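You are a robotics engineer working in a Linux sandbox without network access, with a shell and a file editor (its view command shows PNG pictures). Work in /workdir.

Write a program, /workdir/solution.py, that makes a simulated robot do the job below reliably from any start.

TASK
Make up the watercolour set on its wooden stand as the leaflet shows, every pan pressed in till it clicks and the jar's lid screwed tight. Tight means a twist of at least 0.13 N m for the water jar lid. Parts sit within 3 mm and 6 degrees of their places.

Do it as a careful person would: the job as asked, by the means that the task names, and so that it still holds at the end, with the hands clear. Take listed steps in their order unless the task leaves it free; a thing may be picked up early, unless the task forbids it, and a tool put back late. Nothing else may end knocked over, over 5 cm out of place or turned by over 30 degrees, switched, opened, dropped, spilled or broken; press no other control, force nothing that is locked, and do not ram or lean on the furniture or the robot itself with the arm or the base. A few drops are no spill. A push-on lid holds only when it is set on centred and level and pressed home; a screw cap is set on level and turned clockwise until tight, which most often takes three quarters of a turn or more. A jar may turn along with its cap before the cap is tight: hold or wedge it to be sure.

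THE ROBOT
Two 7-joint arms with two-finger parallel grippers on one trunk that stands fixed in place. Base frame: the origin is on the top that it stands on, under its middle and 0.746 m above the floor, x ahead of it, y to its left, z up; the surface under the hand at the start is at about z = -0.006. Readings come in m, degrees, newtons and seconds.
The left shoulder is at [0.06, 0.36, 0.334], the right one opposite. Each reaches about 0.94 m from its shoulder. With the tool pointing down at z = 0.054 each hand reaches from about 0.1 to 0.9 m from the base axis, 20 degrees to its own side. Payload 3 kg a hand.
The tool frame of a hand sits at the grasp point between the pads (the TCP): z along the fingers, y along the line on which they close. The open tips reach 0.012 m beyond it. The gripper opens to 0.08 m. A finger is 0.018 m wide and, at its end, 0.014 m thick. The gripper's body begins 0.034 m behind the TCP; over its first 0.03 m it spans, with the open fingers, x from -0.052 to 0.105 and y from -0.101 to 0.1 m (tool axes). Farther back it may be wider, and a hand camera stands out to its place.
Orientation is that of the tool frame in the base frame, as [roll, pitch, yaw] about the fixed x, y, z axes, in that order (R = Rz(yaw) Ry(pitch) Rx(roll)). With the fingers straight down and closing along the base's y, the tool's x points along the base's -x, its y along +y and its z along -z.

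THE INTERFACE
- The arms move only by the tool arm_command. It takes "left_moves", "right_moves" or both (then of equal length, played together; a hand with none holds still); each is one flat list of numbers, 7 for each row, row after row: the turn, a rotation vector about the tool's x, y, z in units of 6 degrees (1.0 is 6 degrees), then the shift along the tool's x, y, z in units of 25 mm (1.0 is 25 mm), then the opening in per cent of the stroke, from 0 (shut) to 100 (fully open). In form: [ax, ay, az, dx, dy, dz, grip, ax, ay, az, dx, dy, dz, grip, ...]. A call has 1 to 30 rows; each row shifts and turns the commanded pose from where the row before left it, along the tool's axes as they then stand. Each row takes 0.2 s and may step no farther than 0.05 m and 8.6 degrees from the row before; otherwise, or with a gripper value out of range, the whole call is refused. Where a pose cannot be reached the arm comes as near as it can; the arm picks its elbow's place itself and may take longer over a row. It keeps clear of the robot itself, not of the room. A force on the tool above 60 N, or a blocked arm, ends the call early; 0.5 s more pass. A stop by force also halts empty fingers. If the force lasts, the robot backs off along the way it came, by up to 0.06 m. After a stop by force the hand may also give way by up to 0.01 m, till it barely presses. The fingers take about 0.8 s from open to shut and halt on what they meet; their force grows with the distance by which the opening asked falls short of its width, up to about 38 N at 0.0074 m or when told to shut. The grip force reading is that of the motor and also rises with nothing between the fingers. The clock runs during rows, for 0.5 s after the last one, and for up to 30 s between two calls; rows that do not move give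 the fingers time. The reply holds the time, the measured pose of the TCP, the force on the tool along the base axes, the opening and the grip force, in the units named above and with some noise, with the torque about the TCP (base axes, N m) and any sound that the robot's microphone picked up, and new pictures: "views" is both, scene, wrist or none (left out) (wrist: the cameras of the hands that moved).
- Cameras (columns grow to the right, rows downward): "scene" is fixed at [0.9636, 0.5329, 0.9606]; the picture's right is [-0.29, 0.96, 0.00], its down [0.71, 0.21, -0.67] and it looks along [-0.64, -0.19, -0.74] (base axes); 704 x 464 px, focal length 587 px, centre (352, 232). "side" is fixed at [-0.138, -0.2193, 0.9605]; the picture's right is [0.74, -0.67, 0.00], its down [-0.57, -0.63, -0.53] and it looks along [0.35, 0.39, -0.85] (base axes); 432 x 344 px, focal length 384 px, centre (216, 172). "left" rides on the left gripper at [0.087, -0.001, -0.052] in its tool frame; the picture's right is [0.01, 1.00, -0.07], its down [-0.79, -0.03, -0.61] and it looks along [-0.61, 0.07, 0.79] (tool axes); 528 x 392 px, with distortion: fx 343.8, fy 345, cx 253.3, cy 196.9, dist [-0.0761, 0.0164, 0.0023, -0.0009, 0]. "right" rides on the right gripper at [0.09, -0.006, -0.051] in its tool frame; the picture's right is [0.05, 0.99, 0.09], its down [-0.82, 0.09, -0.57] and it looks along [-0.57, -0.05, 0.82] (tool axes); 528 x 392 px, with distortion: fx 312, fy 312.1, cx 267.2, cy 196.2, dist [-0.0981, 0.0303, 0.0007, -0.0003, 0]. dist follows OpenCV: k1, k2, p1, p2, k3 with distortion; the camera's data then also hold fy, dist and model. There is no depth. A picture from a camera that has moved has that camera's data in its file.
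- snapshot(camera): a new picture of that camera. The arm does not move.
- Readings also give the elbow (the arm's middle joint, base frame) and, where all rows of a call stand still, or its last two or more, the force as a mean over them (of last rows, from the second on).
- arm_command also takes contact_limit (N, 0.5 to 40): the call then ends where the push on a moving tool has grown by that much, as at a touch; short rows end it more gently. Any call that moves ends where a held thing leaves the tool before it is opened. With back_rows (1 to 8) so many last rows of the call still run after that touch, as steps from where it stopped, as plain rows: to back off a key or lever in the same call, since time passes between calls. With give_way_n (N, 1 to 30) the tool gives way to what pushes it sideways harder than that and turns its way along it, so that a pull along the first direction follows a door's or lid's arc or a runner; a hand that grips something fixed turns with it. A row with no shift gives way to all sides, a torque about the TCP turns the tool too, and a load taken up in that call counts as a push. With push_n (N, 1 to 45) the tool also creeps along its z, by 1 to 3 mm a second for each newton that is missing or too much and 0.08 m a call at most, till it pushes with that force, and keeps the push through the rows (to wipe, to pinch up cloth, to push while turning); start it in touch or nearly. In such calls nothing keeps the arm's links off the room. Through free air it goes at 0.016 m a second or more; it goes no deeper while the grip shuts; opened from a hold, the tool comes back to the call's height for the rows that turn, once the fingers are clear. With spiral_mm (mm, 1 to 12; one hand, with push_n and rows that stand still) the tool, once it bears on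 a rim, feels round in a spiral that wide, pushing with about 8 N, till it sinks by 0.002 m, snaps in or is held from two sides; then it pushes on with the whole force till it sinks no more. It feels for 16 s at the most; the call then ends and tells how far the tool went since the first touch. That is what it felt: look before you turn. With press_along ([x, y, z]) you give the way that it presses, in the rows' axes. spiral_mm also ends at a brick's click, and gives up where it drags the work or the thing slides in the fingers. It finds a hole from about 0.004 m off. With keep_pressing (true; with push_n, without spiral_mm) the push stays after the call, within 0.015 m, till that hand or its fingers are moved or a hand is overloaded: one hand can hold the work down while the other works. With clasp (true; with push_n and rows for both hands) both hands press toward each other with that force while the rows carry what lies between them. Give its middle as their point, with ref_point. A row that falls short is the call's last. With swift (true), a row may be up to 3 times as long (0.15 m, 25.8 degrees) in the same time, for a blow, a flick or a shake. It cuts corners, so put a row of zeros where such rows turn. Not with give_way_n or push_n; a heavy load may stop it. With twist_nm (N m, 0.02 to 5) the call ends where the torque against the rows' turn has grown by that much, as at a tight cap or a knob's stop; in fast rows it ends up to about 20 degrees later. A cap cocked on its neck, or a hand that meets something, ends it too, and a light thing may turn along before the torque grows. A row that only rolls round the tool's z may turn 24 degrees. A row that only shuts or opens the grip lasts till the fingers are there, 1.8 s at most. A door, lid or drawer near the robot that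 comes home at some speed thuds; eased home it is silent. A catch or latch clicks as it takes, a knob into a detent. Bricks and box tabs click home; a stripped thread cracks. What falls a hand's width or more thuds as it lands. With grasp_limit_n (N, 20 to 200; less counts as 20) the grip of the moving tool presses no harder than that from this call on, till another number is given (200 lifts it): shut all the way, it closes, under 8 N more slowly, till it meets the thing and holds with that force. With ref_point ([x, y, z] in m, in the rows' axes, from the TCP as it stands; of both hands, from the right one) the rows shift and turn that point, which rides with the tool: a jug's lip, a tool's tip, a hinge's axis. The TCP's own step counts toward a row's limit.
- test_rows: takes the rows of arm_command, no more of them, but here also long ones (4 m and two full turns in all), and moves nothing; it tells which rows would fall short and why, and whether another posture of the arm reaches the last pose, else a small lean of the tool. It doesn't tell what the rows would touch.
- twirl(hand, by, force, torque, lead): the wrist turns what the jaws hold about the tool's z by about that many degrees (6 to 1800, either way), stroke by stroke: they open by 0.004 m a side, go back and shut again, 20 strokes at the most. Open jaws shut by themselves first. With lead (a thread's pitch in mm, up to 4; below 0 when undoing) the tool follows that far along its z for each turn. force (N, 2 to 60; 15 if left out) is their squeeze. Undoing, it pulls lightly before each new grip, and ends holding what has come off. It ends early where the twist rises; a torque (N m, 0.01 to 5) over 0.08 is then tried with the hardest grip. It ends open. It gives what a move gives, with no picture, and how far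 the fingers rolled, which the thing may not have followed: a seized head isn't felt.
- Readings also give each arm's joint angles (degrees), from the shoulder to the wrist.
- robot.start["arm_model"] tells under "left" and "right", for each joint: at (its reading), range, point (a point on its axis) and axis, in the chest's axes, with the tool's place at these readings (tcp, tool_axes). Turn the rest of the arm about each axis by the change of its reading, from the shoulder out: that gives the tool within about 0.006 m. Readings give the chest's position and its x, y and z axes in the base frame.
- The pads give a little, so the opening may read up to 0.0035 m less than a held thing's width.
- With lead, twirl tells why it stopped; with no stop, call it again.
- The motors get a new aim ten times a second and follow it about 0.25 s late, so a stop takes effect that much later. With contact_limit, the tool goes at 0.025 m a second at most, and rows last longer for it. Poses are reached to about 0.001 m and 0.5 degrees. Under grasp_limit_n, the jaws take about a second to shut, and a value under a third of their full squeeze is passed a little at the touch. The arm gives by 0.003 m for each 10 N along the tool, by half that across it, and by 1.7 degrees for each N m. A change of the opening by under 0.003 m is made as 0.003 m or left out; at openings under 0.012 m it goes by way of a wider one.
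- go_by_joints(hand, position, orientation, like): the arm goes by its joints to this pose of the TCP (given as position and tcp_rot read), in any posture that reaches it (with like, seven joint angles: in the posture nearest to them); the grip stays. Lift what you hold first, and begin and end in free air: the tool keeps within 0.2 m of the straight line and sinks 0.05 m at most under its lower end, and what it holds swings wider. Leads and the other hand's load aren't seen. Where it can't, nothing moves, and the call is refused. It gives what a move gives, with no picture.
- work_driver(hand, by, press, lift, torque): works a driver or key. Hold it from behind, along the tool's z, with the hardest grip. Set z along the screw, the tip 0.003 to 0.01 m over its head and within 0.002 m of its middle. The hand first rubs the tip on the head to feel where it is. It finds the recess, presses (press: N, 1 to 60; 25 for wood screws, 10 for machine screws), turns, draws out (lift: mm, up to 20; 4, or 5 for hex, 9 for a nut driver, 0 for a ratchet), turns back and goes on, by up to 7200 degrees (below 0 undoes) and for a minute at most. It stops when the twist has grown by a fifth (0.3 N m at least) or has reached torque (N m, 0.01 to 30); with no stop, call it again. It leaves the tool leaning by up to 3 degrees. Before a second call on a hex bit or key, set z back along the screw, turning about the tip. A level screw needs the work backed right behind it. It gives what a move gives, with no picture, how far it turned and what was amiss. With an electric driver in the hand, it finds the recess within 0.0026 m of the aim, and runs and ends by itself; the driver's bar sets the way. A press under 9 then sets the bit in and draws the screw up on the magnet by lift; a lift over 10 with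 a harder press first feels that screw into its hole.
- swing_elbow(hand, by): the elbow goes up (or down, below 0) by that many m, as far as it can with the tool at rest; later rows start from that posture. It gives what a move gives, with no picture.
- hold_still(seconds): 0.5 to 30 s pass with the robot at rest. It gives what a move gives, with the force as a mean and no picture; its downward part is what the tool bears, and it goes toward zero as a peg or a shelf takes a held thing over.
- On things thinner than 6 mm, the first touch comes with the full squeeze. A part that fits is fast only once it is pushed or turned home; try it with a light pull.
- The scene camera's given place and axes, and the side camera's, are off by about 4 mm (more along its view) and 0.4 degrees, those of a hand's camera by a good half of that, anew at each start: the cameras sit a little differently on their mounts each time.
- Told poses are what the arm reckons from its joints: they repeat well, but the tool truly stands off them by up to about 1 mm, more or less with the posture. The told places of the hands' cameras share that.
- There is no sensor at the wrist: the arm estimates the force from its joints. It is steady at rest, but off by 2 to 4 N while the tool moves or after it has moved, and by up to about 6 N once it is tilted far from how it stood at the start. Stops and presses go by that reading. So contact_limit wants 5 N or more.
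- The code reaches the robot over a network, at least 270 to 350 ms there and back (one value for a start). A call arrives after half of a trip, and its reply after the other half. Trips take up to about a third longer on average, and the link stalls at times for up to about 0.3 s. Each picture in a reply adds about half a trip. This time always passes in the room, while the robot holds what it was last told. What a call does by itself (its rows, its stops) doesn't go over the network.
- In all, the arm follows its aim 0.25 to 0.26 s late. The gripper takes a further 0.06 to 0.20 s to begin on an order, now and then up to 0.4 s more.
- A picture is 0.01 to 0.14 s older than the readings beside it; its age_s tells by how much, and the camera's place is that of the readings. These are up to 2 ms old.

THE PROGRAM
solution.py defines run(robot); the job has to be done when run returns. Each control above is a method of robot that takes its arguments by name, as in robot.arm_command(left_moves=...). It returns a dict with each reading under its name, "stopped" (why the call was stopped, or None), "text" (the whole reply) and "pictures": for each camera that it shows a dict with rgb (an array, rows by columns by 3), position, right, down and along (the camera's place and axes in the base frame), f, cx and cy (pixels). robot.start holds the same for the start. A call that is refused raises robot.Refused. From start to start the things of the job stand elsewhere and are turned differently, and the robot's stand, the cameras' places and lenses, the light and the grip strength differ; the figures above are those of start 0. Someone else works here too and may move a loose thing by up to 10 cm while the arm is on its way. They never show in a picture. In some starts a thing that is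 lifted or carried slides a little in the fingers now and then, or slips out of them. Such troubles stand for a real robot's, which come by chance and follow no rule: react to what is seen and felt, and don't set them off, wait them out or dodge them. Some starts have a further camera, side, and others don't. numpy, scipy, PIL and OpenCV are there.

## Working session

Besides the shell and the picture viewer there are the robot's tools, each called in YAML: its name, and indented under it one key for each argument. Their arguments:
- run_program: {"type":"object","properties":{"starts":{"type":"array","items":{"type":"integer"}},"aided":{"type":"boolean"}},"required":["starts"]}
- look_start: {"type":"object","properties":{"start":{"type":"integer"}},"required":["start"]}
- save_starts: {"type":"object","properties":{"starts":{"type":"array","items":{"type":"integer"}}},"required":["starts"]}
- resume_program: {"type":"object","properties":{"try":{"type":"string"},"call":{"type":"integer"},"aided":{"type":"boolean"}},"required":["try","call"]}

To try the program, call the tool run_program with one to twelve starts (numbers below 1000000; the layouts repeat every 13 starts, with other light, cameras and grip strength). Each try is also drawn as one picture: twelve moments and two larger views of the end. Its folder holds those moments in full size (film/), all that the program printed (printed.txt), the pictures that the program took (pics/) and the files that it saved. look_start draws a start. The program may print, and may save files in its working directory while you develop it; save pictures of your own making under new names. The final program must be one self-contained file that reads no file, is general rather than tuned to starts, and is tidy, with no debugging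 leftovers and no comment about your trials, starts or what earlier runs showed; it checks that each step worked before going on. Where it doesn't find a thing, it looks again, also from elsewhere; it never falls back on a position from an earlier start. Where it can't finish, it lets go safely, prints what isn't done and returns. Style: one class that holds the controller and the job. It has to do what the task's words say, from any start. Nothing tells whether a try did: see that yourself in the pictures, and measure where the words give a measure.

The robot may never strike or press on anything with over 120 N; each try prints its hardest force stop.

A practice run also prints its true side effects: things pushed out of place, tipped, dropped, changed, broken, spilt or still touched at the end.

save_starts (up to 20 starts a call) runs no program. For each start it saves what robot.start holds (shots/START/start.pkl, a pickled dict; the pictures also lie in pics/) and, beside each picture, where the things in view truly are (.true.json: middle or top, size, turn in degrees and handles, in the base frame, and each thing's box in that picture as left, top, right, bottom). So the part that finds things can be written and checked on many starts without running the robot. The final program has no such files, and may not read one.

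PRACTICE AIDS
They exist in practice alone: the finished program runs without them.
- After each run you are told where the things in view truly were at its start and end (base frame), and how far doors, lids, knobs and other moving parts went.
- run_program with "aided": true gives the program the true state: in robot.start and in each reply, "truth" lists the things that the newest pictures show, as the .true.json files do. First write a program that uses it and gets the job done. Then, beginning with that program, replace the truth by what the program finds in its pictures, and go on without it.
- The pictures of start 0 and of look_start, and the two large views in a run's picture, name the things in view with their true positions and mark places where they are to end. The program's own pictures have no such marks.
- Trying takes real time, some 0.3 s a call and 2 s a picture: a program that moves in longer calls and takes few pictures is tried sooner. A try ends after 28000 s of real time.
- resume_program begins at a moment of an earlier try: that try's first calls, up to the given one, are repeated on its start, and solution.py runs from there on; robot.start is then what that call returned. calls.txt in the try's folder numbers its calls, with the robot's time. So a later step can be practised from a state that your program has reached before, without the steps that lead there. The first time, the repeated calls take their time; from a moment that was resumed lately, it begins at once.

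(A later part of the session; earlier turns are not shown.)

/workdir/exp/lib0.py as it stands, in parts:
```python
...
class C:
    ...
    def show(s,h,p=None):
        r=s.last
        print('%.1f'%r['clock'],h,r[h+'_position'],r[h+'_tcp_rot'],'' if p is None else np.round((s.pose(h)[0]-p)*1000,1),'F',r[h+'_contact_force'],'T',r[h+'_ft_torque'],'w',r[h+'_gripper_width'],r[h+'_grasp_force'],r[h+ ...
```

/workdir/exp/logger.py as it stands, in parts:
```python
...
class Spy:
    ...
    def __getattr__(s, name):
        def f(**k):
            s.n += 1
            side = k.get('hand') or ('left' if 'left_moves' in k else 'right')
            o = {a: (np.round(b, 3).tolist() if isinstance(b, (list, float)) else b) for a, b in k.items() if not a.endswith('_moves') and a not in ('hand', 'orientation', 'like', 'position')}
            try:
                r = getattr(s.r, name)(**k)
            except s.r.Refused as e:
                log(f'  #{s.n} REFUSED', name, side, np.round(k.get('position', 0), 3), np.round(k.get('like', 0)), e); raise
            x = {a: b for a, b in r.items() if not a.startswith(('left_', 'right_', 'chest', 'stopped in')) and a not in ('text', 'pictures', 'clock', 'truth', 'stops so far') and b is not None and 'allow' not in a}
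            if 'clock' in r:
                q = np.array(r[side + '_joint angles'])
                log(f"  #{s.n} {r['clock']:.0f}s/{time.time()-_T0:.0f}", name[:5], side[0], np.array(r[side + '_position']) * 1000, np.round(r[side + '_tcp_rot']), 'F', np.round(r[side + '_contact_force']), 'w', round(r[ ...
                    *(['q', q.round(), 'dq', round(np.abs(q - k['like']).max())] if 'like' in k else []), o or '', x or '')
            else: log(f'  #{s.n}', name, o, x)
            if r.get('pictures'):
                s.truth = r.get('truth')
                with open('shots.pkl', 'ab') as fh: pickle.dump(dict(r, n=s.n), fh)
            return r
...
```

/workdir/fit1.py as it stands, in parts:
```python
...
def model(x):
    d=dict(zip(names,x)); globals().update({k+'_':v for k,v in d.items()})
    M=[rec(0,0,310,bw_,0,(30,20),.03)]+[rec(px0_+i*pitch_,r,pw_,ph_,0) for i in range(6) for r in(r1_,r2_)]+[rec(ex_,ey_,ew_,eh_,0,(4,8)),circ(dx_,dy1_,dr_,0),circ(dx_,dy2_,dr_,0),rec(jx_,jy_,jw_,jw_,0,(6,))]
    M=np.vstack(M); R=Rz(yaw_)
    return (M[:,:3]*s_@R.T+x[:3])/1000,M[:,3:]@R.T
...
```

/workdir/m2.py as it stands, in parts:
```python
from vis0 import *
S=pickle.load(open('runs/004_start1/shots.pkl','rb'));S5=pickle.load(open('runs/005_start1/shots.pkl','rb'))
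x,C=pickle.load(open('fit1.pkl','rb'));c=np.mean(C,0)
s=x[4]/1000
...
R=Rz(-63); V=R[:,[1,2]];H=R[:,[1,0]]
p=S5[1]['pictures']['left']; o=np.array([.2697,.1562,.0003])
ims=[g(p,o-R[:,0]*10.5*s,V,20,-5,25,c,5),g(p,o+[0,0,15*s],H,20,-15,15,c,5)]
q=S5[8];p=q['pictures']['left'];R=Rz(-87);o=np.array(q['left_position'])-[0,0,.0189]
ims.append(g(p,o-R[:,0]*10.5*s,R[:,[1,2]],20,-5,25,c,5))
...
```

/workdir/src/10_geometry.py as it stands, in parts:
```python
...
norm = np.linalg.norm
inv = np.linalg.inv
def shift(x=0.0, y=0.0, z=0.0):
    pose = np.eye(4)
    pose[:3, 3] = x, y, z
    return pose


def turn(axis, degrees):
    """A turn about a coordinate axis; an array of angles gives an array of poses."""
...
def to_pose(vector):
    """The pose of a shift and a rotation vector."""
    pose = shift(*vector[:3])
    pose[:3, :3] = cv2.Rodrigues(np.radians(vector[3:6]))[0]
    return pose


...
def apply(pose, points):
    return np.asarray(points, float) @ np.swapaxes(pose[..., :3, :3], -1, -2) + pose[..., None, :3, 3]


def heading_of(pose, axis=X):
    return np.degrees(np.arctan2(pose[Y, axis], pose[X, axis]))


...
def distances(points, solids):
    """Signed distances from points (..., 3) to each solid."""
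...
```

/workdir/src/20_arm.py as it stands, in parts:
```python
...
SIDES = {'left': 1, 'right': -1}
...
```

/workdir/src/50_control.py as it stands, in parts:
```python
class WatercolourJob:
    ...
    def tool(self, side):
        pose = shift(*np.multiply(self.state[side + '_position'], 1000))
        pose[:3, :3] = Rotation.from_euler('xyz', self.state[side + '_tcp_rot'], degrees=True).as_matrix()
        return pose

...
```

View /workdir/v/a.png

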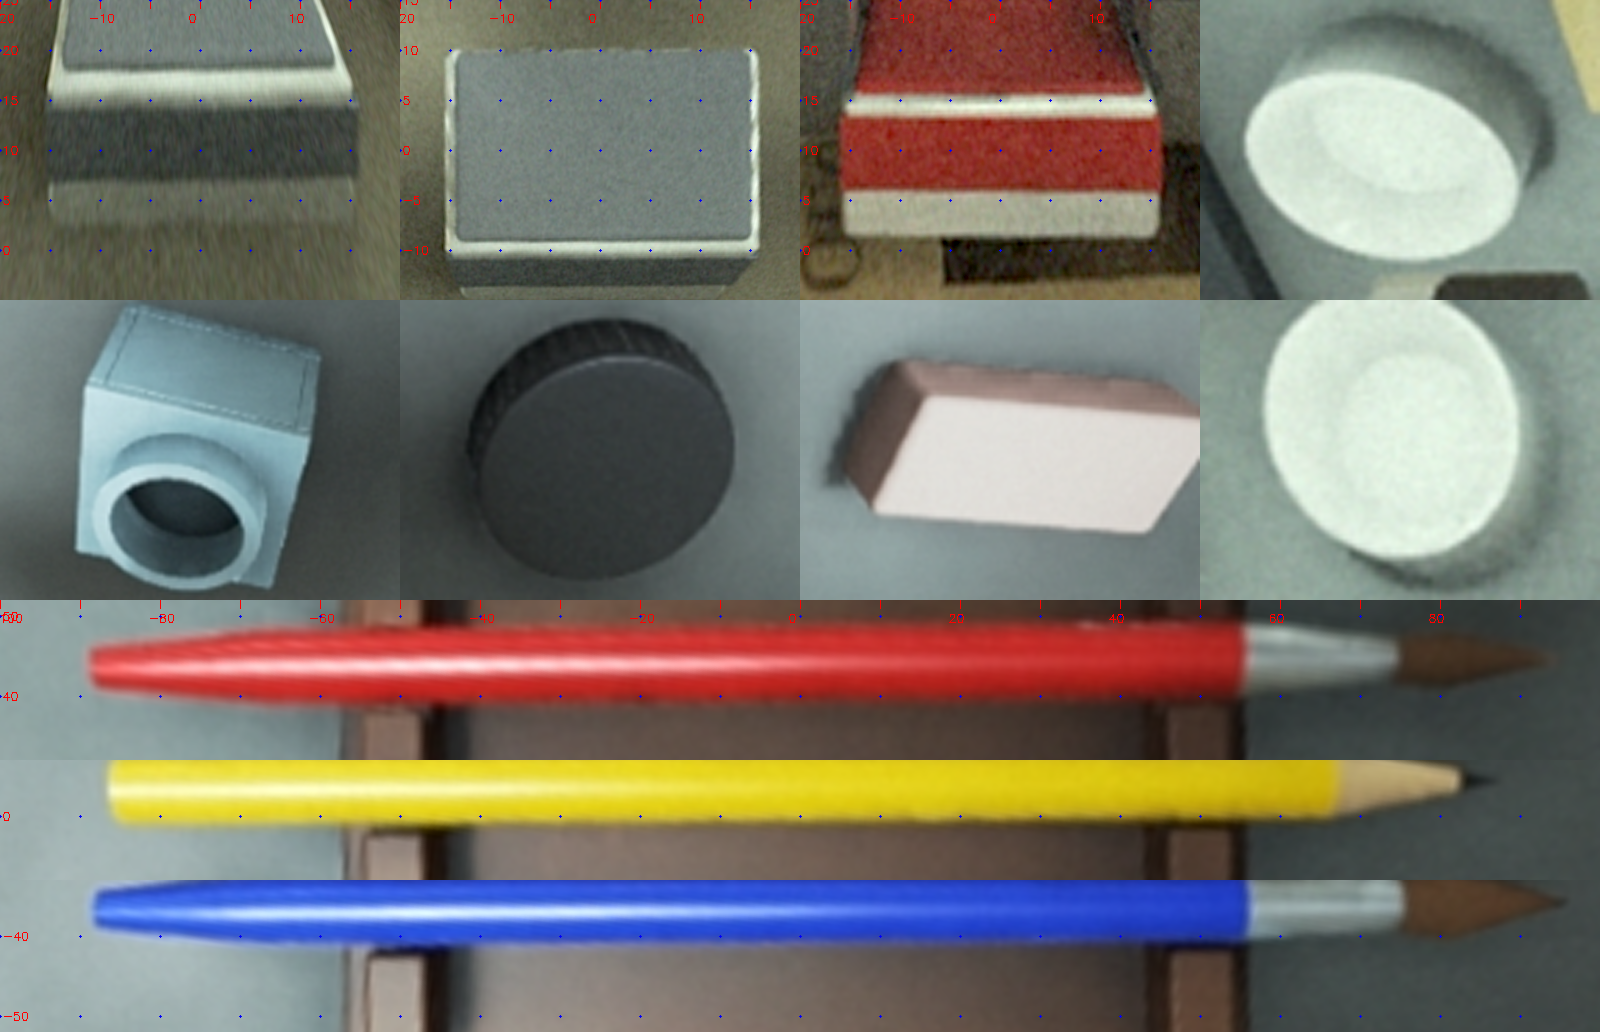

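```bash
cd /workdir; cat > src/30_vision.py <<'E'
# ---------------------------------------------------------------- pictures and edge models

# An edge model has one row for each sample: its point, the edge's direction, the normal of the face that shows it,
# the direction of its brighter side (or zeros), and how far a round shaft's outline lies beside the point.
POINT, TANGENT, FACING, BRIGHT, BULGE = slice(0, 3), slice(3, 6), slice(6, 9), slice(9, 12), slice(12, 13)
UP = (0, 0, 1)


def edge(start, end, count, facing=UP, bright=(0, 0, 0), bulge=0.0):
    way = np.subtract(end, start)
    shares = 0.06 + 0.88 * (np.arange(count) + 0.5) / count
    return np.array([np.r_[start + share * way, way / norm(way), facing, bright, bulge] for share in shares])


def moved(pose, edges):
    """The edge model in another frame; the pose may also scale it."""
    size = norm(pose[:3, X])
    directions = edges[:, 3:12].reshape(-1, 3, 3) @ pose[:3, :3].T / size
    return np.c_[apply(pose, edges[:, POINT]), directions.reshape(-1, 9), edges[:, BULGE] * size]


def rectangle(pose, length, width, spacing, inside=0):
    """A rectangle's edges in the pose's xy plane; inside is 1 where it is brighter within, -1 where darker."""
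    return moved(pose, np.vstack([
        moved(turn(Z, angle), edge((a / 2, -b / 2, 0), (a / 2, b / 2, 0), int(b / spacing) + 1, UP, (-inside, 0, 0)))
        for angle, a, b in ((0, length, width), (90, width, length), (180, length, width), (270, width, length))]))


def circle(pose, radius, count, inside=0, facing=UP):
    sample = edge((radius, -1, 0), (radius, 1, 0), 1, facing, (-inside, 0, 0))
    return np.vstack([moved(pose @ turn(Z, 360 * i / count), sample) for i in range(count)])


def scaling(size):
    return np.diag([size, size, size, 1.0])


def box_corners(low, high):
    return np.array([(x, y, z) for x in (low[X], high[X]) for y in (low[Y], high[Y]) for z in (low[Z], high[Z])], float)


def make_picture(data, side, tool, opening, mount):
    """A hand camera's picture with its pose (eye) and a mask of what the fingers leave free."""
    told = shift(*np.multiply(data['position'], 1000))
    told[:3, :3] = Rotation.from_matrix(np.transpose([data['right'], data['down'], data['along']])).as_matrix()
    rgb = np.asarray(data['rgb'], np.float32)
    picture = Record(rgb=rgb, side=side, tool=tool, told=told, eye=told @ mount, free=np.zeros(rgb.shape[:2], np.uint8),
                     focal=np.array([data['f'], data.get('fy', data['f'])]), centre=np.array([data['cx'], data['cy']]),
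                     dist=data.get('dist', np.zeros(5)))
    picture.free[3:-3, 3:-3] = 1
    inner = opening / 2
    for sign in (-1, 1):
        knuckle = box_corners((-10, inner, -10), (10, inner + 15, -8))
        for end in (box_corners((-9, inner, 0), (9, inner + 14, 12)), box_corners((-11, inner, -40), (11, inner + 28, -34))):
            cover(picture, apply(tool, np.vstack([knuckle, end]) * [1, sign, 1]))
    return picture


def to_pixels(picture, points):
    """Pixels of points given in the camera's frame; those far outside its view come out negative."""
    depth = np.maximum(points[..., Z], 1e-3)
    x, y = points[..., X] / depth, points[..., Y] / depth
    k1, k2, p1, p2, k3 = picture.dist
    r = np.minimum(x * x + y * y, 2.5)
    grow = 1 + r * (k1 + r * (k2 + r * k3))
    bent = np.stack([x * grow + 2 * p1 * x * y + p2 * (r + 2 * x * x), y * grow + p1 * (r + 2 * y * y) + 2 * p2 * x * y], -1)
    return np.where(r[..., None] < 2.5, picture.centre + picture.focal * bent, -1000)


def project(picture, points):
    return to_pixels(picture, apply(inv(picture.eye), points))


def lookup(image, pixels, how=cv2.INTER_LINEAR):
    """The image's values at pixels (n, 2) or (n, m, 2); zero outside it."""
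    pixels = np.asarray(pixels, np.float32)
    values = cv2.remap(image, pixels.reshape(len(pixels), -1, 2), None, how)
    return values.reshape(pixels.shape[:-1] + image.shape[2:])


def is_free(picture, pixels):
    return lookup(picture.free, pixels, cv2.INTER_NEAREST) > 0


def cover(picture, points):
    """Marks the hull of the points as hiding what lies behind it."""
    pixels = project(picture, points)
    pixels = pixels[pixels[:, 0] > -1000]
    if len(pixels):
        hull = cv2.convexHull(np.round(pixels).astype(np.int32))
        cv2.fillConvexPoly(picture.free, hull, 0)
        cv2.polylines(picture.free, [hull], True, 0, 5)


def hidden(points, eye, solids):
    """Which of the points the solids hide from an eye."""
    if not len(solids) or not len(points):
        return np.zeros(len(points), bool)
    shares = np.linspace(0.1, 0.9, 20)[:, None, None] ** 2.2
    return (distances(points + shares * (eye - points), solids) < 0.5).any((0, 2))


def in_view(picture, edges, solids=()):
    """The samples of a model, given in the camera's frame, as they show: points, pixels, normals, visibility."""
    beside = np.cross(edges[:, TANGENT], edges[:, POINT])
    points = edges[:, POINT] + edges[:, BULGE] * beside / norm(beside, axis=1, keepdims=True)
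    pixels = to_pixels(picture, points)
    along = to_pixels(picture, points + 0.1 * edges[:, TANGENT]) - pixels
    normals = along[:, ::-1] * [1, -1] / np.maximum(norm(along, axis=1, keepdims=True), 1e-9)
    facing = (edges[:, FACING] * points).sum(1) <= -0.25 * norm(points, axis=1) * norm(edges[:, FACING], axis=1)
    shown = facing & is_free(picture, pixels)
    shown[shown] = ~hidden(apply(picture.eye, points[shown]), picture.eye[:3, 3], solids)
    return Record(points=points, pixels=pixels, normals=normals, facing=facing, shown=shown)


def match_edges(picture, edges, reach, solids):
    """Finds for each sample the best edge within reach pixels across it."""
    view = in_view(picture, edges, solids)
    steps = np.arange(-reach - 3, reach + 3.01, 1 / 3)
    across = view.pixels[:, None] + steps[:, None] * view.normals[:, None]
    along = view.normals[:, None, ::-1] * [-1, 1]
    profile = np.mean([lookup(picture.rgb, across + offset * along) for offset in range(-2, 3)], 0)
    slope = 3 * gaussian_filter1d(profile, 2, axis=1, order=1)
    strength = norm(slope, axis=2) * np.sqrt(130 / (profile.mean(2) + 20))
    brighter = ((to_pixels(picture, view.points + 0.1 * edges[:, BRIGHT]) - view.pixels) * view.normals).sum(1)
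    peaks = (strength >= np.roll(strength, 1, 1)) & (strength >= np.roll(strength, -1, 1)) & (np.abs(steps) <= reach)
    peaks &= (slope.sum(2) * np.sign(brighter)[:, None] >= 0) & is_free(picture, across)
    merit = peaks * np.sqrt(strength) * np.exp(-0.5 * (steps / reach) ** 2)
    rows, best = np.arange(len(edges)), merit.argmax(1).clip(1, len(steps) - 2)
    before, top, after = (strength[rows, best + i] for i in (-1, 0, 1))
    offset = steps[best] + ((before - after) / np.minimum(before - 2 * top + after, -1e-6)).clip(-1, 1) / 6
    view.found = view.pixels + offset[:, None] * view.normals
    view.weights = view.shown * peaks[rows, best] * np.clip((top - 3) / 6, 0, 1)
    return view


def fit_edges(pictures, place, spread, reaches, solids=()):
    """Fits parameters, each starting at zero and known to within its spread, so that a model meets the edges.

    place(parameters, picture) gives the model in that camera's frame. The result holds the parameters, the share
    of the shown samples that lie on an edge (quality) and the share of the samples that show.
    """
    spread = np.asarray(spread, float)
    values = np.zeros(len(spread))

    def misses(values):
        parts = []
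        for picture, view in zip(pictures, views):
            points = place(values * spread, picture)[:, POINT] + view.bulge
            parts.append(((to_pixels(picture, points) - view.found) * view.normals).sum(1))
        return np.concatenate(parts) * (weights > 0)

    for reach in reaches:
        views = []
        for picture in pictures:
            edges = place(values * spread, picture)
            views.append(match_edges(picture, edges, reach, solids))
            views[-1].bulge = views[-1].points - edges[:, POINT]
        weights = np.concatenate([view.weights for view in views])
        start = misses(values)
        slopes = np.transpose([(misses(values + 1e-3 * unit) - start) / 1e-3 for unit in np.eye(len(values))])
        change = np.zeros(len(values))
        for tolerance in np.geomspace(reach, max(reach / 6, 0.4), 5):
            trust = weights / (1 + ((start + slopes @ change) / tolerance) ** 2) / 0.6 ** 2
            change = -np.linalg.solve((slopes.T * trust) @ slopes + np.eye(len(values)), (slopes.T * trust) @ start + values)
        values = values + change
    shown = sum(view.shown.sum() for view in views)
    return Record(values=values * spread, count=shown, shown=shown / max(sum(view.facing.sum() for view in views), 1),
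                  quality=(weights * (np.abs(misses(values)) < 1.0)).sum() / max(shown, 1))


def plane_view(picture, plane, half, step):
    """The picture laid flat on a plane, half (x, y) around its origin: the colours, and where they are valid."""
    xs, ys = (np.arange(-int(extent / step), int(extent / step) + 1) * step for extent in half)
    grid = np.stack([*np.meshgrid(xs, ys), np.zeros((len(ys), len(xs)))], -1)
    pixels = project(picture, grid @ plane[:3, :3].T + plane[:3, 3])
    return lookup(picture.rgb, pixels), is_free(picture, pixels)


E
cat > dev.py <<'E'
import glob,pickle,json
exec(''.join(open(f).read() for f in sorted(glob.glob('/workdir/src/[1-4]*.py'))))
def replies(run):
    out=[]
    with open(f'/workdir/runs/{run}/shots.pkl','rb') as f:
        while True:
            try: r=pickle.load(f)
            except EOFError: return out
            out+=r if isinstance(r,list) else [r]
def toolpose(r,side):
    P=shift(*np.multiply(r[side+'_position'],1000));P[:3,:3]=Rotation.from_euler('xyz',r[side+'_tcp_rot'],degrees=True).as_matrix();return P
def load(run,mount={}):
    out=[]
    for r in replies(run):
        for side,d in r['pictures'].items():
            if side in SIDES:
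                p=make_picture(d,side,toolpose(r,side),r[side+'_gripper_width']*1000,mount.get(side,np.eye(4)));p.n=r.get('n');p.truth=r.get('truth');out.append(p)
    return out
def truth(i):
    T={}
    for j in(i%13,i%13+13):
      for f in glob.glob(f'/workdir/shots/{j}/pics/*.true.json'):
        for t in json.load(open(f))['things']:
            T[(t['name'],tuple(np.round(t['centre'],2)) if 'dish' in t['name'] else 0)]=t
    return list(T.values())
def draw(p,edges,size=300,pad=12,solids=(),reach=2):
    v=match_edges(p,moved(inv(p.eye),edges),reach,solids); q=v.pixels[v.shown]
    if not len(q): return np.zeros((size,size,3),np.uint8)
    c=(q.min(0)+q.max(0))/2;k=size/((q.max(0)-q.min(0)).max()+2*pad)
    im=cv2.warpAffine((255*(p.rgb[...,::-1]/255)**.75*(.6+.4*p.free[...,None])).astype(np.uint8),np.c_[np.eye(2)*k,size/2-k*c],(size,size),flags=2)
    for a,b,w in zip(q,v.found[v.shown],v.weights[v.shown]):
        cv2.circle(im,tuple(np.round((a-c)*k+size/2).astype(int)),1,(0,255,0) if w>.5 and norm(a-b)<1 else (0,0,255),-1)
    return im
def sheet(ims,cols,out='/workdir/v/a.png'):
    H=max(i.shape[0] for i in ims);W=max(i.shape[1] for i in ims)
    M=np.zeros((H*-(-len(ims)//cols),W*cols,3),np.uint8)
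    for k,i in enumerate(ims): M[k//cols*H:k//cols*H+i.shape[0],k%cols*W:k%cols*W+i.shape[1]]=i
    cv2.imwrite(out,M)
np.set_printoptions(precision=2,suppress=True,linewidth=200)
E
cat > m3.py <<'E'
from dev import *
x,C=pickle.load(open('fit1.pkl','rb'));ML=to_pose(x[23:29]);s=1.038
STAND=np.vstack([rectangle(shift(-132+26.5*i,v),21.8,32.8,9,-1) for i in range(6) for v in(-12,-68)]+[rectangle(shift(50,-40),23.2,53.2,8,-1),rectangle(shift(116,63),43.1,43.1,8,-1),circle(shift(116,-5),24.6,20,-1),circle(shift(116,-67),24.6,20,-1)])
d=json.load(open('runs/003_start1/pics/017_right.json'));d['rgb']=cv2.imread('runs/003_start1/pics/017_right.png')[...,::-1]
p=make_picture(d,'right',shift(z=9999),80,np.eye(4));S=shift(*x[:3])@turn(Z,x[3])@scaling(s)
f=fit_edges([p],lambda v,p:moved(inv(p.told@to_pose(v))@S,STAND),[2,2,2,.2,.2,.2],[5,3,2,2]);print(f);MR=to_pose(f.values)
pickle.dump(dict(left=ML,right=MR),open('mount1.pkl','wb'))
P=load('004_start1',dict(left=ML,right=MR));P5=load('005_start1',dict(left=ML))
z0=x[2]-17*s;ims=[]
def go(name,pics,pose,model,d0,sp=2,re=[8,5,3,2,2],show=2):
    E=lambda v:moved(pose@shift(v[0],v[1])@turn(Z,v[2])@scaling(s),model(*(d0+v[3:])))
    v0=fit_edges(pics,lambda v,p:moved(inv(p.eye),E(np.r_[v,0*np.array(d0)])),[9,9,9],re).values
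    pose=pose@shift(v0[0],v0[1])@turn(Z,v0[2])
    f=fit_edges(pics,lambda v,p:moved(inv(p.eye),E(v)),[5,5,5]+[sp]*len(d0),re[1:]);print(name,pose[:3,3],f.values[:3],d0+f.values[3:],round(f.quality,2))
    ims.extend(draw(p,E(f.values),260) for p in pics[:show])
OUT=(1,0,0)
go('jar',P[12:15],shift(269,-572,z0)@turn(Z,-54),lambda w,h,ro,ri,H:np.vstack([rectangle(shift(z=h),w,w,5),circle(shift(z=H),ro,24),circle(shift(z=H),ri,24,-1)]),[42,35,17,13.5,45])
u=np.r_[(np.array([338.5,130])-P[12].centre)/P[12].focal,1];r=P[12].eye[:3,:3]@u;L=P[12].eye[:3,3]+r*(5-P[12].eye[2,3])/r[2]
go('lid',P[12:15]+[P[3]],shift(L[0],L[1],z0),lambda r,h,r0,h0:np.vstack([circle(shift(z=h),r,32),circle(shift(z=h0),r0,32,0,OUT)]),[19.5,12,19.5,0])
go('dish',[P[0],P[3],p],shift(204,-336,z0),lambda r,h:circle(shift(z=h),r,32,1),[24,18],show=1)
go('eraser',[P[14],P[0],P[3],P[7]],shift(327,-389,z0)@turn(Z,-22),lambda a,b,h:rectangle(shift(z=h),a,b,4,1),[22,52,16],show=1)
def pan(a,b,h,a2,b2,h2,t,lo,bot,w=21,l=32):
    return np.vstack([rectangle(shift(z=h),a,b,3,-1),rectangle(shift(z=h2),a2,b2,3,1)]+[moved(turn(Z,k),edge((p/2,-q/2,z),(p/2,q/2,z),8,OUT,(0,0,br))) for k,p,q in((0,w,l),(90,l,w),(180,w,l),(270,l,w)) for z,br in((t,1),(lo,-1),(bot,1))])
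D=[18.6,29.3,15,21,31.6,13.6,13,5.5,0.5]
go('grey',[P5[0],P5[1],P[9]],shift(269.7,156.2,z0+7*s)@turn(Z,-63),pan,D,1,[4,3,2,2])
go('red',[P5[6],P5[7],P[9]],shift(247,201,z0+7*s)@turn(Z,-63),pan,D,1,[4,3,2,2])
go('orange',[P5[12],P5[13],P[9],P5[0]],shift(326,184,z0+7*s)@turn(Z,-63),pan,D,1,[4,3,2,2])
sheet(ims,6)
# easel corners by triangulation
def ray(n,uv):
    d=json.load(open(f'runs/003_start1/pics/{n}_right.json'));d['rgb']=np.zeros((392,528,3));p=make_picture(d,'right',shift(z=9999),80,MR)
    K=np.array([[d['f'],0,d['cx']],[0,d['fy'],d['cy']],[0,0,1]]);u=cv2.undistortPoints(np.array([[uv]],float),K,np.array(d['dist']))[0,0]
    r=p.eye[:3,:3]@np.r_[u,1];return p.eye[:3,3],r/norm(r)
def tri(*obs):
    R=[ray(*o) for o in obs];A=[np.eye(3)-np.outer(r,r) for o,r in R];return np.linalg.solve(sum(A),sum(a@o for a,(o,r) in zip(A,R)))
print(tri(('003',(177,29)),('006',(159,77)),('008',(68,47)),('013',(225,154)),('015',(85,170))),tri(('003',(213,234)),('006',(206,329)),('010',(286,321))))
E
python3 m3.py
```

```text
namespace(values=array([ 0.17, -2.85, -0.39,  0.14,  0.16, -0.09]), count=np.int64(252), shown=np.float64(1.0), quality=np.float64(1.0))
jar [ 269.07 -571.8    -7.12] [ 0.59 -0.01  0.03] [42.34 34.5  16.08 12.61 44.93] 0.94
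lid [ 312.09 -490.35   -7.12] [-0.07  0.01 -0.  ] [19.58 12.26 20.27  1.16] 0.95
dish [ 204.9  -334.66   -7.12] [-0.93 -1.13 -0.  ] [24.32 16.28] 0.67
eraser [ 326.84 -387.87   -7.12] [ 0.47 -0.88  0.09] [22.08 52.38 14.95] 1.0
grey [270.2  155.51   0.15] [ 0.12  0.26 -0.08] [18.81 30.12 13.89 21.15 32.25 13.65 12.45  4.87  0.53] 0.94
red [247.43 201.18   0.15] [0.07 0.25 0.05] [18.55 29.75 14.34 21.36 32.64 13.23 12.99  5.48  1.02] 0.9
orange [326.01 183.62   0.15] [0.07 0.12 0.01] [18.6  29.76 14.2  21.31 32.38 13.74 13.02  5.38  1.07] 0.84
[ 562.42 -330.2    -1.62] [ 699.49 -308.28  256.94]
```

View /workdir/v/a.png

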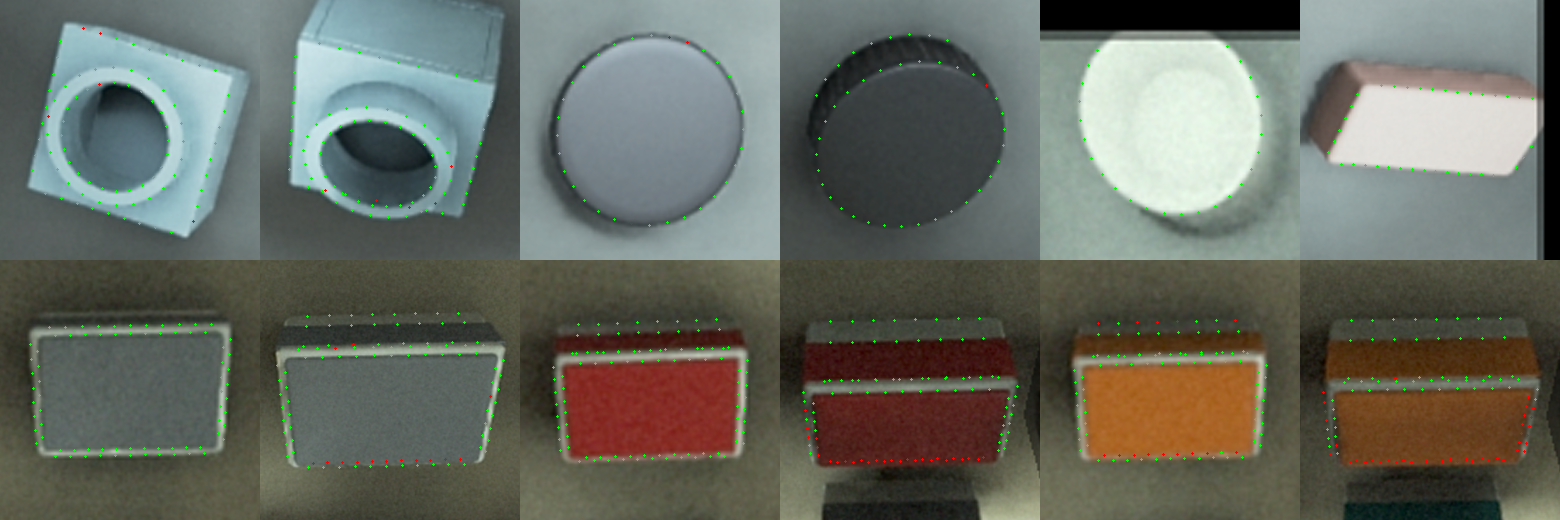

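```bash
cd /workdir
cat > m4.py <<'E'
from dev import *
MR=pickle.load(open('mount1.pkl','rb'))['right']
P=[]
for n in '003 006 008 010 013 015'.split():
    d=json.load(open(f'runs/003_start1/pics/{n}_right.json'));d['rgb']=cv2.imread(f'runs/003_start1/pics/{n}_right.png')[...,::-1];P.append(make_picture(d,'right',shift(z=9999),80,MR))
E=shift(562.4,-330.2,-1.6)@turn(Z,-81)@turn(X,61.8)
best=max((fit_edges(P[:3],lambda v,p:moved(inv(p.eye)@E@to_pose(v),rectangle(shift(-(w+v[6])/2,(293+v[7])/2)@np.diag([1,1,1,1.]),w+v[6],293+v[7],20.7,1)[:60]) if 0 else moved(inv(p.eye)@E@to_pose(v),rectangle(shift(-w/2,293/2),w,293,15,1)*np.r_[1+v[6]/w,1+v[7]/293,np.ones(11)]),[3,3,3,1,1,1,9,5],[8,4,2,2]).__dict__|{'w':w} for w in range(380,450,10)),key=lambda f:f['quality'])
print(best);E=E@to_pose(best['values']);W=best['w']+best['values'][6];E=E@shift(-W/2);print(E,Rotation.from_matrix(E[:3,:3]).as_euler('xyz',degrees=True))
from vis0 import grid
a=plane_view(P[0],E@shift(0,150),(220,160),.5)[0][::-1,:,::-1].astype(np.uint8).copy()
grid(a,np.arange(-440,441)*.5,150-np.arange(-320,321)*.5,20)
f=fit_edges(P[3:],lambda v,p:moved(inv(p.eye)@E@shift(132+v[0],55+v[1]),rectangle(np.eye(4),124,80,4,-1)*np.r_[1+v[2]/124,1+v[3]/80,np.ones(11)]),[9,9,9,9],[20,10,5,2,2]);print(f)
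L=E@shift(132+f.values[0],55+f.values[1])@scaling((124+f.values[2])/310)
out=[]
for p in P[3:]:
    g=fit_edges([p],lambda v,p:moved(inv(p.eye)@L@to_pose(v),rectangle(np.eye(4),310,200,10,-1)),[5,5,5,1,1,1],[4,2,2])
    out.append(plane_view(p,L@to_pose(g.values),(165,105),1/3)[0][::-1,:,::-1])
b=np.mean(out,0).astype(np.uint8).copy();grid(b,np.arange(-495,496)/3,-np.arange(-315,316)/3,10)
cv2.imwrite('v/a.png',np.hstack([a[:630,300:],b[:630]]))
E
python3 m4.py
```

```text
{'values': array([ 0.52,  0.36,  0.69, -1.82, -1.39, -0.72, 10.8 ,  0.75]), 'count': np.int64(197), 'shown': np.float64(0.6985815602836879), 'quality': np.float64(0.9507348694777126), 'w': 400}
[[   0.13    0.5    -0.86  535.46]
 [  -0.99    0.07   -0.11 -127.12]
 [   0.      0.87    0.5    -1.13]
 [   0.      0.      0.      1.  ]] [ 59.98  -0.05 -82.56]
namespace(values=array([-8.66,  7.21,  9.99,  6.51]), count=np.int64(318), shown=np.float64(1.0), quality=np.float64(0.9150943396226415))
```

View /workdir/v/a.png

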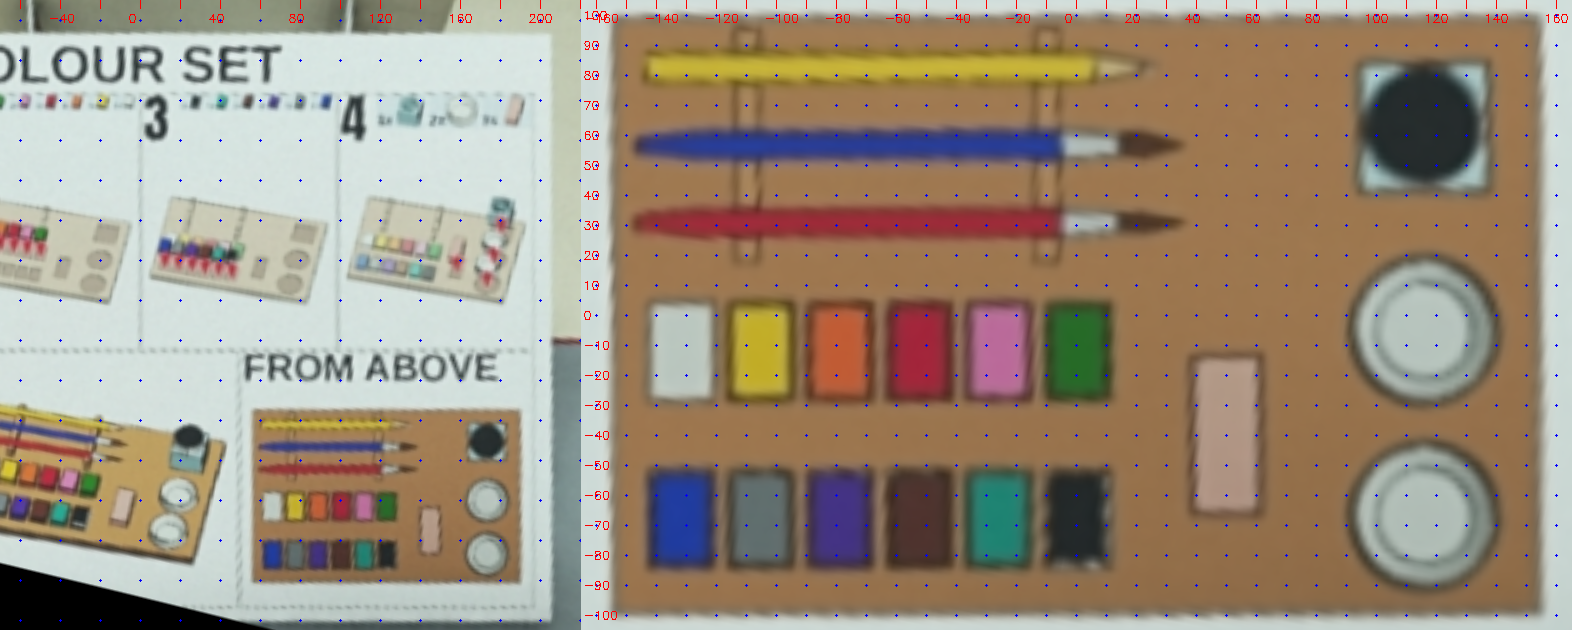

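```bash
cd /workdir
cat >> src/30_vision.py <<'E'
def scan(picture, outline, plane, half, step, angles, count):
    """The poses on a plane at which a flat outline fits the picture's edges best, as (score, pose) pairs."""
    margin = int(norm(outline[:, :2], axis=1).max() / step) + 2
    colours, valid = plane_view(picture, plane, np.add(half, margin * step), step)
    colours = cv2.GaussianBlur(np.sqrt(colours + 20), (0, 0), 0.8)
    across, down = (cv2.Sobel(colours, -1, i, 1 - i, scale=1 / 8) for i in (1, 0))
    energy = (across ** 2 + down ** 2).sum(2) + 0.25 ** 2
    valid = cv2.erode(valid.astype(np.uint8), np.ones((5, 5), np.uint8))
    straight, slanted = valid * (across ** 2 - down ** 2).sum(2) / energy, valid * 2 * (across * down).sum(2) / energy
    maps = [(-np.cos(twice) * straight - np.sin(twice) * slanted).astype(np.float32)
            for twice in np.arange(24) * np.pi / 12]
    rows, columns = np.subtract(valid.shape, 2 * margin)
    best, best_angle = np.zeros((2, rows, columns), np.float32)
    for angle in angles:
        score = np.zeros_like(best)
        for x, y, _, tx, ty in moved(turn(Z, angle), outline)[:, :5]:
            row, column = margin + round(y / step), margin + round(x / step)
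            score += maps[round(np.arctan2(ty, tx) / np.pi * 24) % 24][row:row + rows, column:column + columns]
        best_angle[score > best] = angle
        best = np.maximum(best, score)
    peaks = np.argwhere((best == cv2.dilate(best, np.ones((7, 7), np.uint8))) & (best > 0.25 * len(outline)))
    return [(best[row, column] / len(outline),
             plane @ shift((column - columns // 2) * step, (row - rows // 2) * step) @ turn(Z, float(best_angle[row, column])))
            for row, column in sorted(peaks, key=lambda peak: -best[tuple(peak)])[:count]]


def colour_at(picture, points, solids=()):
    """The median colour at those of the points that show, or None."""
    pixels = project(picture, points)
    shown = is_free(picture, pixels) & ~hidden(points, picture.eye[:3, 3], solids)
    return np.median(lookup(picture.rgb, pixels[shown]), 0) if shown.sum() >= len(points) / 4 else None


E
cat > src/40_models.py <<'E'
# ---------------------------------------------------------------- the set, at its nominal size

# The stand's frame lies in the middle of its top face: x toward the dishes' end, y toward the brush rests.
BOARD, BOARD_HEIGHT, WELL_DEPTH = (310, 200), 17.0, 5.0
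PAN_WELLS = [[(-132 + 26.5 * i, y) for i in range(6)] for y in (-12, -68)]  # in the order of the leaflet's steps
ERASER_WELL, DISH_WELLS, JAR_WELL = (50, -40), [(116, -67), (116, -5)], (116, 63)
NOTCHES, NOTCH_FLOOR = [(-60, 82.5), (-60, 57), (-60, 31.5)], 8.0
RESTS, REST_HALF = [(-110, 57.2, 7), (-10, 57.2, 7)], (4, 38.8, 7)
STAND_EDGES = np.vstack(
    [rectangle(shift(*well), 21.8, 32.8, 8, -1) for row in PAN_WELLS for well in row]
    + [circle(shift(*well), 24.6, 24, -1) for well in DISH_WELLS]
    + [rectangle(shift(*ERASER_WELL), 23.2, 53.2, 7, -1), rectangle(shift(*JAR_WELL), 43.1, 43.1, 7, -1),
       rectangle(np.eye(4), *BOARD, 9)])
TRAY_FLOOR, RACK_FLOOR = 7.0, 15.0

# The easel's frame lies on the table under the middle of the leaflet's lower edge.
SHEET_SIZE, SHEET = (411, 294), shift(z=6) @ turn(X, 60) @ shift(y=147)
PLAN = SHEET @ shift(123.3, -84.8) @ scaling(134 / BOARD[X])  # the stand's frame in the drawing "from above"
PLAN_EDGES = rectangle(np.eye(4), *BOARD, 15, -1)
EASEL_EDGES = np.vstack([rectangle(SHEET, *SHEET_SIZE, 15), moved(PLAN, PLAN_EDGES)])


def spots(xs, ys, z):
    return np.array([(x, y, z) for x in xs for y in ys], float)


def find_stand(pictures):
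    """The stand's pose and its size against the nominal one, or None."""
    guesses = []
    for picture in pictures:
        eye = picture.eye
        plane = shift(*(eye[:3, 3] + eye[:3, Z] * (BOARD_HEIGHT - 5 - eye[Z, 3]) / eye[Z, Z]))
        for size in (0.95, 1.0, 1.05, 1.1):
            outline = moved(scaling(size), STAND_EDGES[1::4])
            guesses += [(score, pose, size, picture)
                        for score, pose in scan(picture, outline, plane, (330, 330), 4, range(0, 360, 3), 1)]
    for _, pose, size, picture in sorted(guesses, key=lambda guess: -guess[0])[:6]:
        for shown, spread, reaches in (([picture], [6, 6, 0.1, 0, 0, 2, 0.03], (6, 4, 2)),
                                       (pictures, [6, 6, 8, 0, 0, 2, 0.03], (5, 4, 3))):
            fit = fit_edges(shown, lambda v, p: moved(inv(p.eye) @ pose @ to_pose(v) @ scaling(size + v[6]), STAND_EDGES),
                            spread, reaches)
            pose, size = pose @ to_pose(fit.values), size + fit.values[6]
            if len(shown) == 1 and fit.quality < 0.65:
                break
        else:
            return pose, size
    return None


def find_easel(pictures, stand, table):
    """The easel's pose (with its size), looked for behind the stand by the leaflet's white margin, or None."""
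    margin, beyond = (rectangle(SHEET, SHEET_SIZE[X] + more, SHEET_SIZE[Y] + more, 45)[:, POINT] for more in (-16, 20))
    beyond = np.vstack([beyond[beyond[:, Z] < 200], apply(PLAN, spots((-145, 30, 80), (-40, 15), 0))])
    behind = shift(z=table - stand[Z, 3]) @ stand
    guesses = np.concatenate([behind @ shift(x, y) @ turn(Z, np.arange(-30, 31, 3))
                              for x in range(-200, 201, 10) for y in range(110, 400, 10)])
    scores = 0
    for points, sign in ((margin, 1), (beyond, -1)):
        total, count = 0, 3
        for picture in pictures:
            whiteness = np.clip(picture.rgb.min(2) / 200, 0, 1) - np.float32(0.7)
            pixels = project(picture, apply(guesses, points))
            total, count = total + lookup(whiteness * picture.free, pixels).sum(1), count + is_free(picture, pixels).sum(1)
        scores = scores + sign * total / count
    fits = []
    for pose in guesses[np.argsort(-scores)[:8]]:
        fit = fit_edges(pictures, lambda v, p: moved(inv(p.eye) @ pose @ to_pose(v) @ scaling(1 + v[6]), EASEL_EDGES),
                        [10, 10, 1, 0.3, 0, 3, 0.03], (12, 8, 5, 3, 2))
        fits.append((fit.quality, pose @ to_pose(fit.values) @ scaling(1 + fit.values[6])))
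    quality, pose = max(fits, key=lambda fit: fit[0])
    return pose if quality > 0.4 else None


E
cat > t1.py <<'E'
from dev import *
import time
ims=[]
for i in(0,2,5,8):
    P=load(f'006_start{i}');t=time.time();S,s=find_stand(P);t1=time.time()
    T=[t for t in truth(i) if 'stand' in t['name']][0]
    print(i,S[:3,3],heading_of(S),s,'| true',T['centre'],T['yaw'],T['size'][0]/.31,T['foot_top_z'][0]*1000+17*s,t1-t)
    f=fit_edges(P,lambda v,p:moved(inv(p.told@to_pose(v[7:13] if p.side=='left' else v[13:]))@S@to_pose(v)@scaling(s+v[6]),STAND_EDGES),[5,5,5,0,0,2,.02]+[2,2,2.5,.2,.2,.2]*2,(4,3,2));print(f.values,f.quality)
    S=S@to_pose(f.values);s+=f.values[6]
    for p in P:p.eye=p.told@to_pose(f.values[7:13] if p.side=='left' else f.values[13:])
    t=time.time();E=find_easel(P,S,S[2,3]-17*s);print('easel',(inv(S)@E)[:3,3],heading_of(inv(S)@E),norm(E[:3,0]),s,time.time()-t)
    p=max(P,key=lambda p:in_view(p,moved(inv(p.eye)@E,EASEL_EDGES)).shown.sum());ims.append(draw(p,moved(E,EASEL_EDGES),380))
sheet(ims,4)
E
python3 t1.py
```

```text
0 [306.36 179.27  11.26] -91.62917860862545 1.0069549532968023 | true [0.308, 0.179, 0.01] -92.0 1.0161290322580645 11.118234206045639 3.471345901489258
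[ 0.03  1.01  0.66  0.    0.   -0.24  0.01  0.62  0.63 -2.96 -0.2   0.02  0.25  1.33  0.56  4.01  0.07 -0.02 -0.35] 0.9932840832773674
easel [-73.75 166.47 -17.48] 1.6657026028177928 1.0039856376466145 1.012592372477458 1.2626886367797852
2 [ 280.3  -173.89   19.69] -86.4098274305299 1.0476402047405513 | true [0.282, -0.175, 0.016] -87.0 1.0483870967741935 17.809883480589374 3.3119444847106934
[ 0.64  1.35 -1.68  0.    0.   -0.22  0.    1.11  1.67  1.92 -0.08  0.04  0.05 -0.22  1.14  0.34  0.09 -0.08  0.04] 0.9889705882352942
easel [-63.1  179.8  -16.48] 0.5097612794879278 1.0799391357118011 1.0516551679261126 1.168571949005127
5 [ 243.1  -156.58   10.02] -92.14701299736542 1.0275173805097177 | true [0.243, -0.157, 0.007] -92.0 1.032258064516129 8.467795468665201 3.2261877059936523
[-0.61  0.5  -1.43  0.    0.    0.08  0.01  3.79 -1.68 -2.72  0.01 -0.05  0.1   0.65  1.42 -1.78  0.08 -0.08 -0.1 ] 0.9994739610731194
easel [-105.54  213.91  -17.87] 8.507555368166742 0.9586554434866699 1.0358813204801907 1.2192139625549316
8 [250.56 215.98  11.4 ] -134.63514051834207 0.9735432881793296 | true [0.253, 0.217, 0.006] -135.0 0.9709677419354839 7.550235899048602 3.1769590377807617
[-0.61  0.4  -1.07  0.    0.   -0.3  -0.    0.48  1.39  2.57  0.14 -0.05  0.16  3.09  0.73  4.33  0.1   0.3   0.06] 0.9979152189020153
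easel [-123.05  196.28  -16.13] -1.6580936609518582 1.0608397709024118 0.9709630359719956 1.1596121788024902
```

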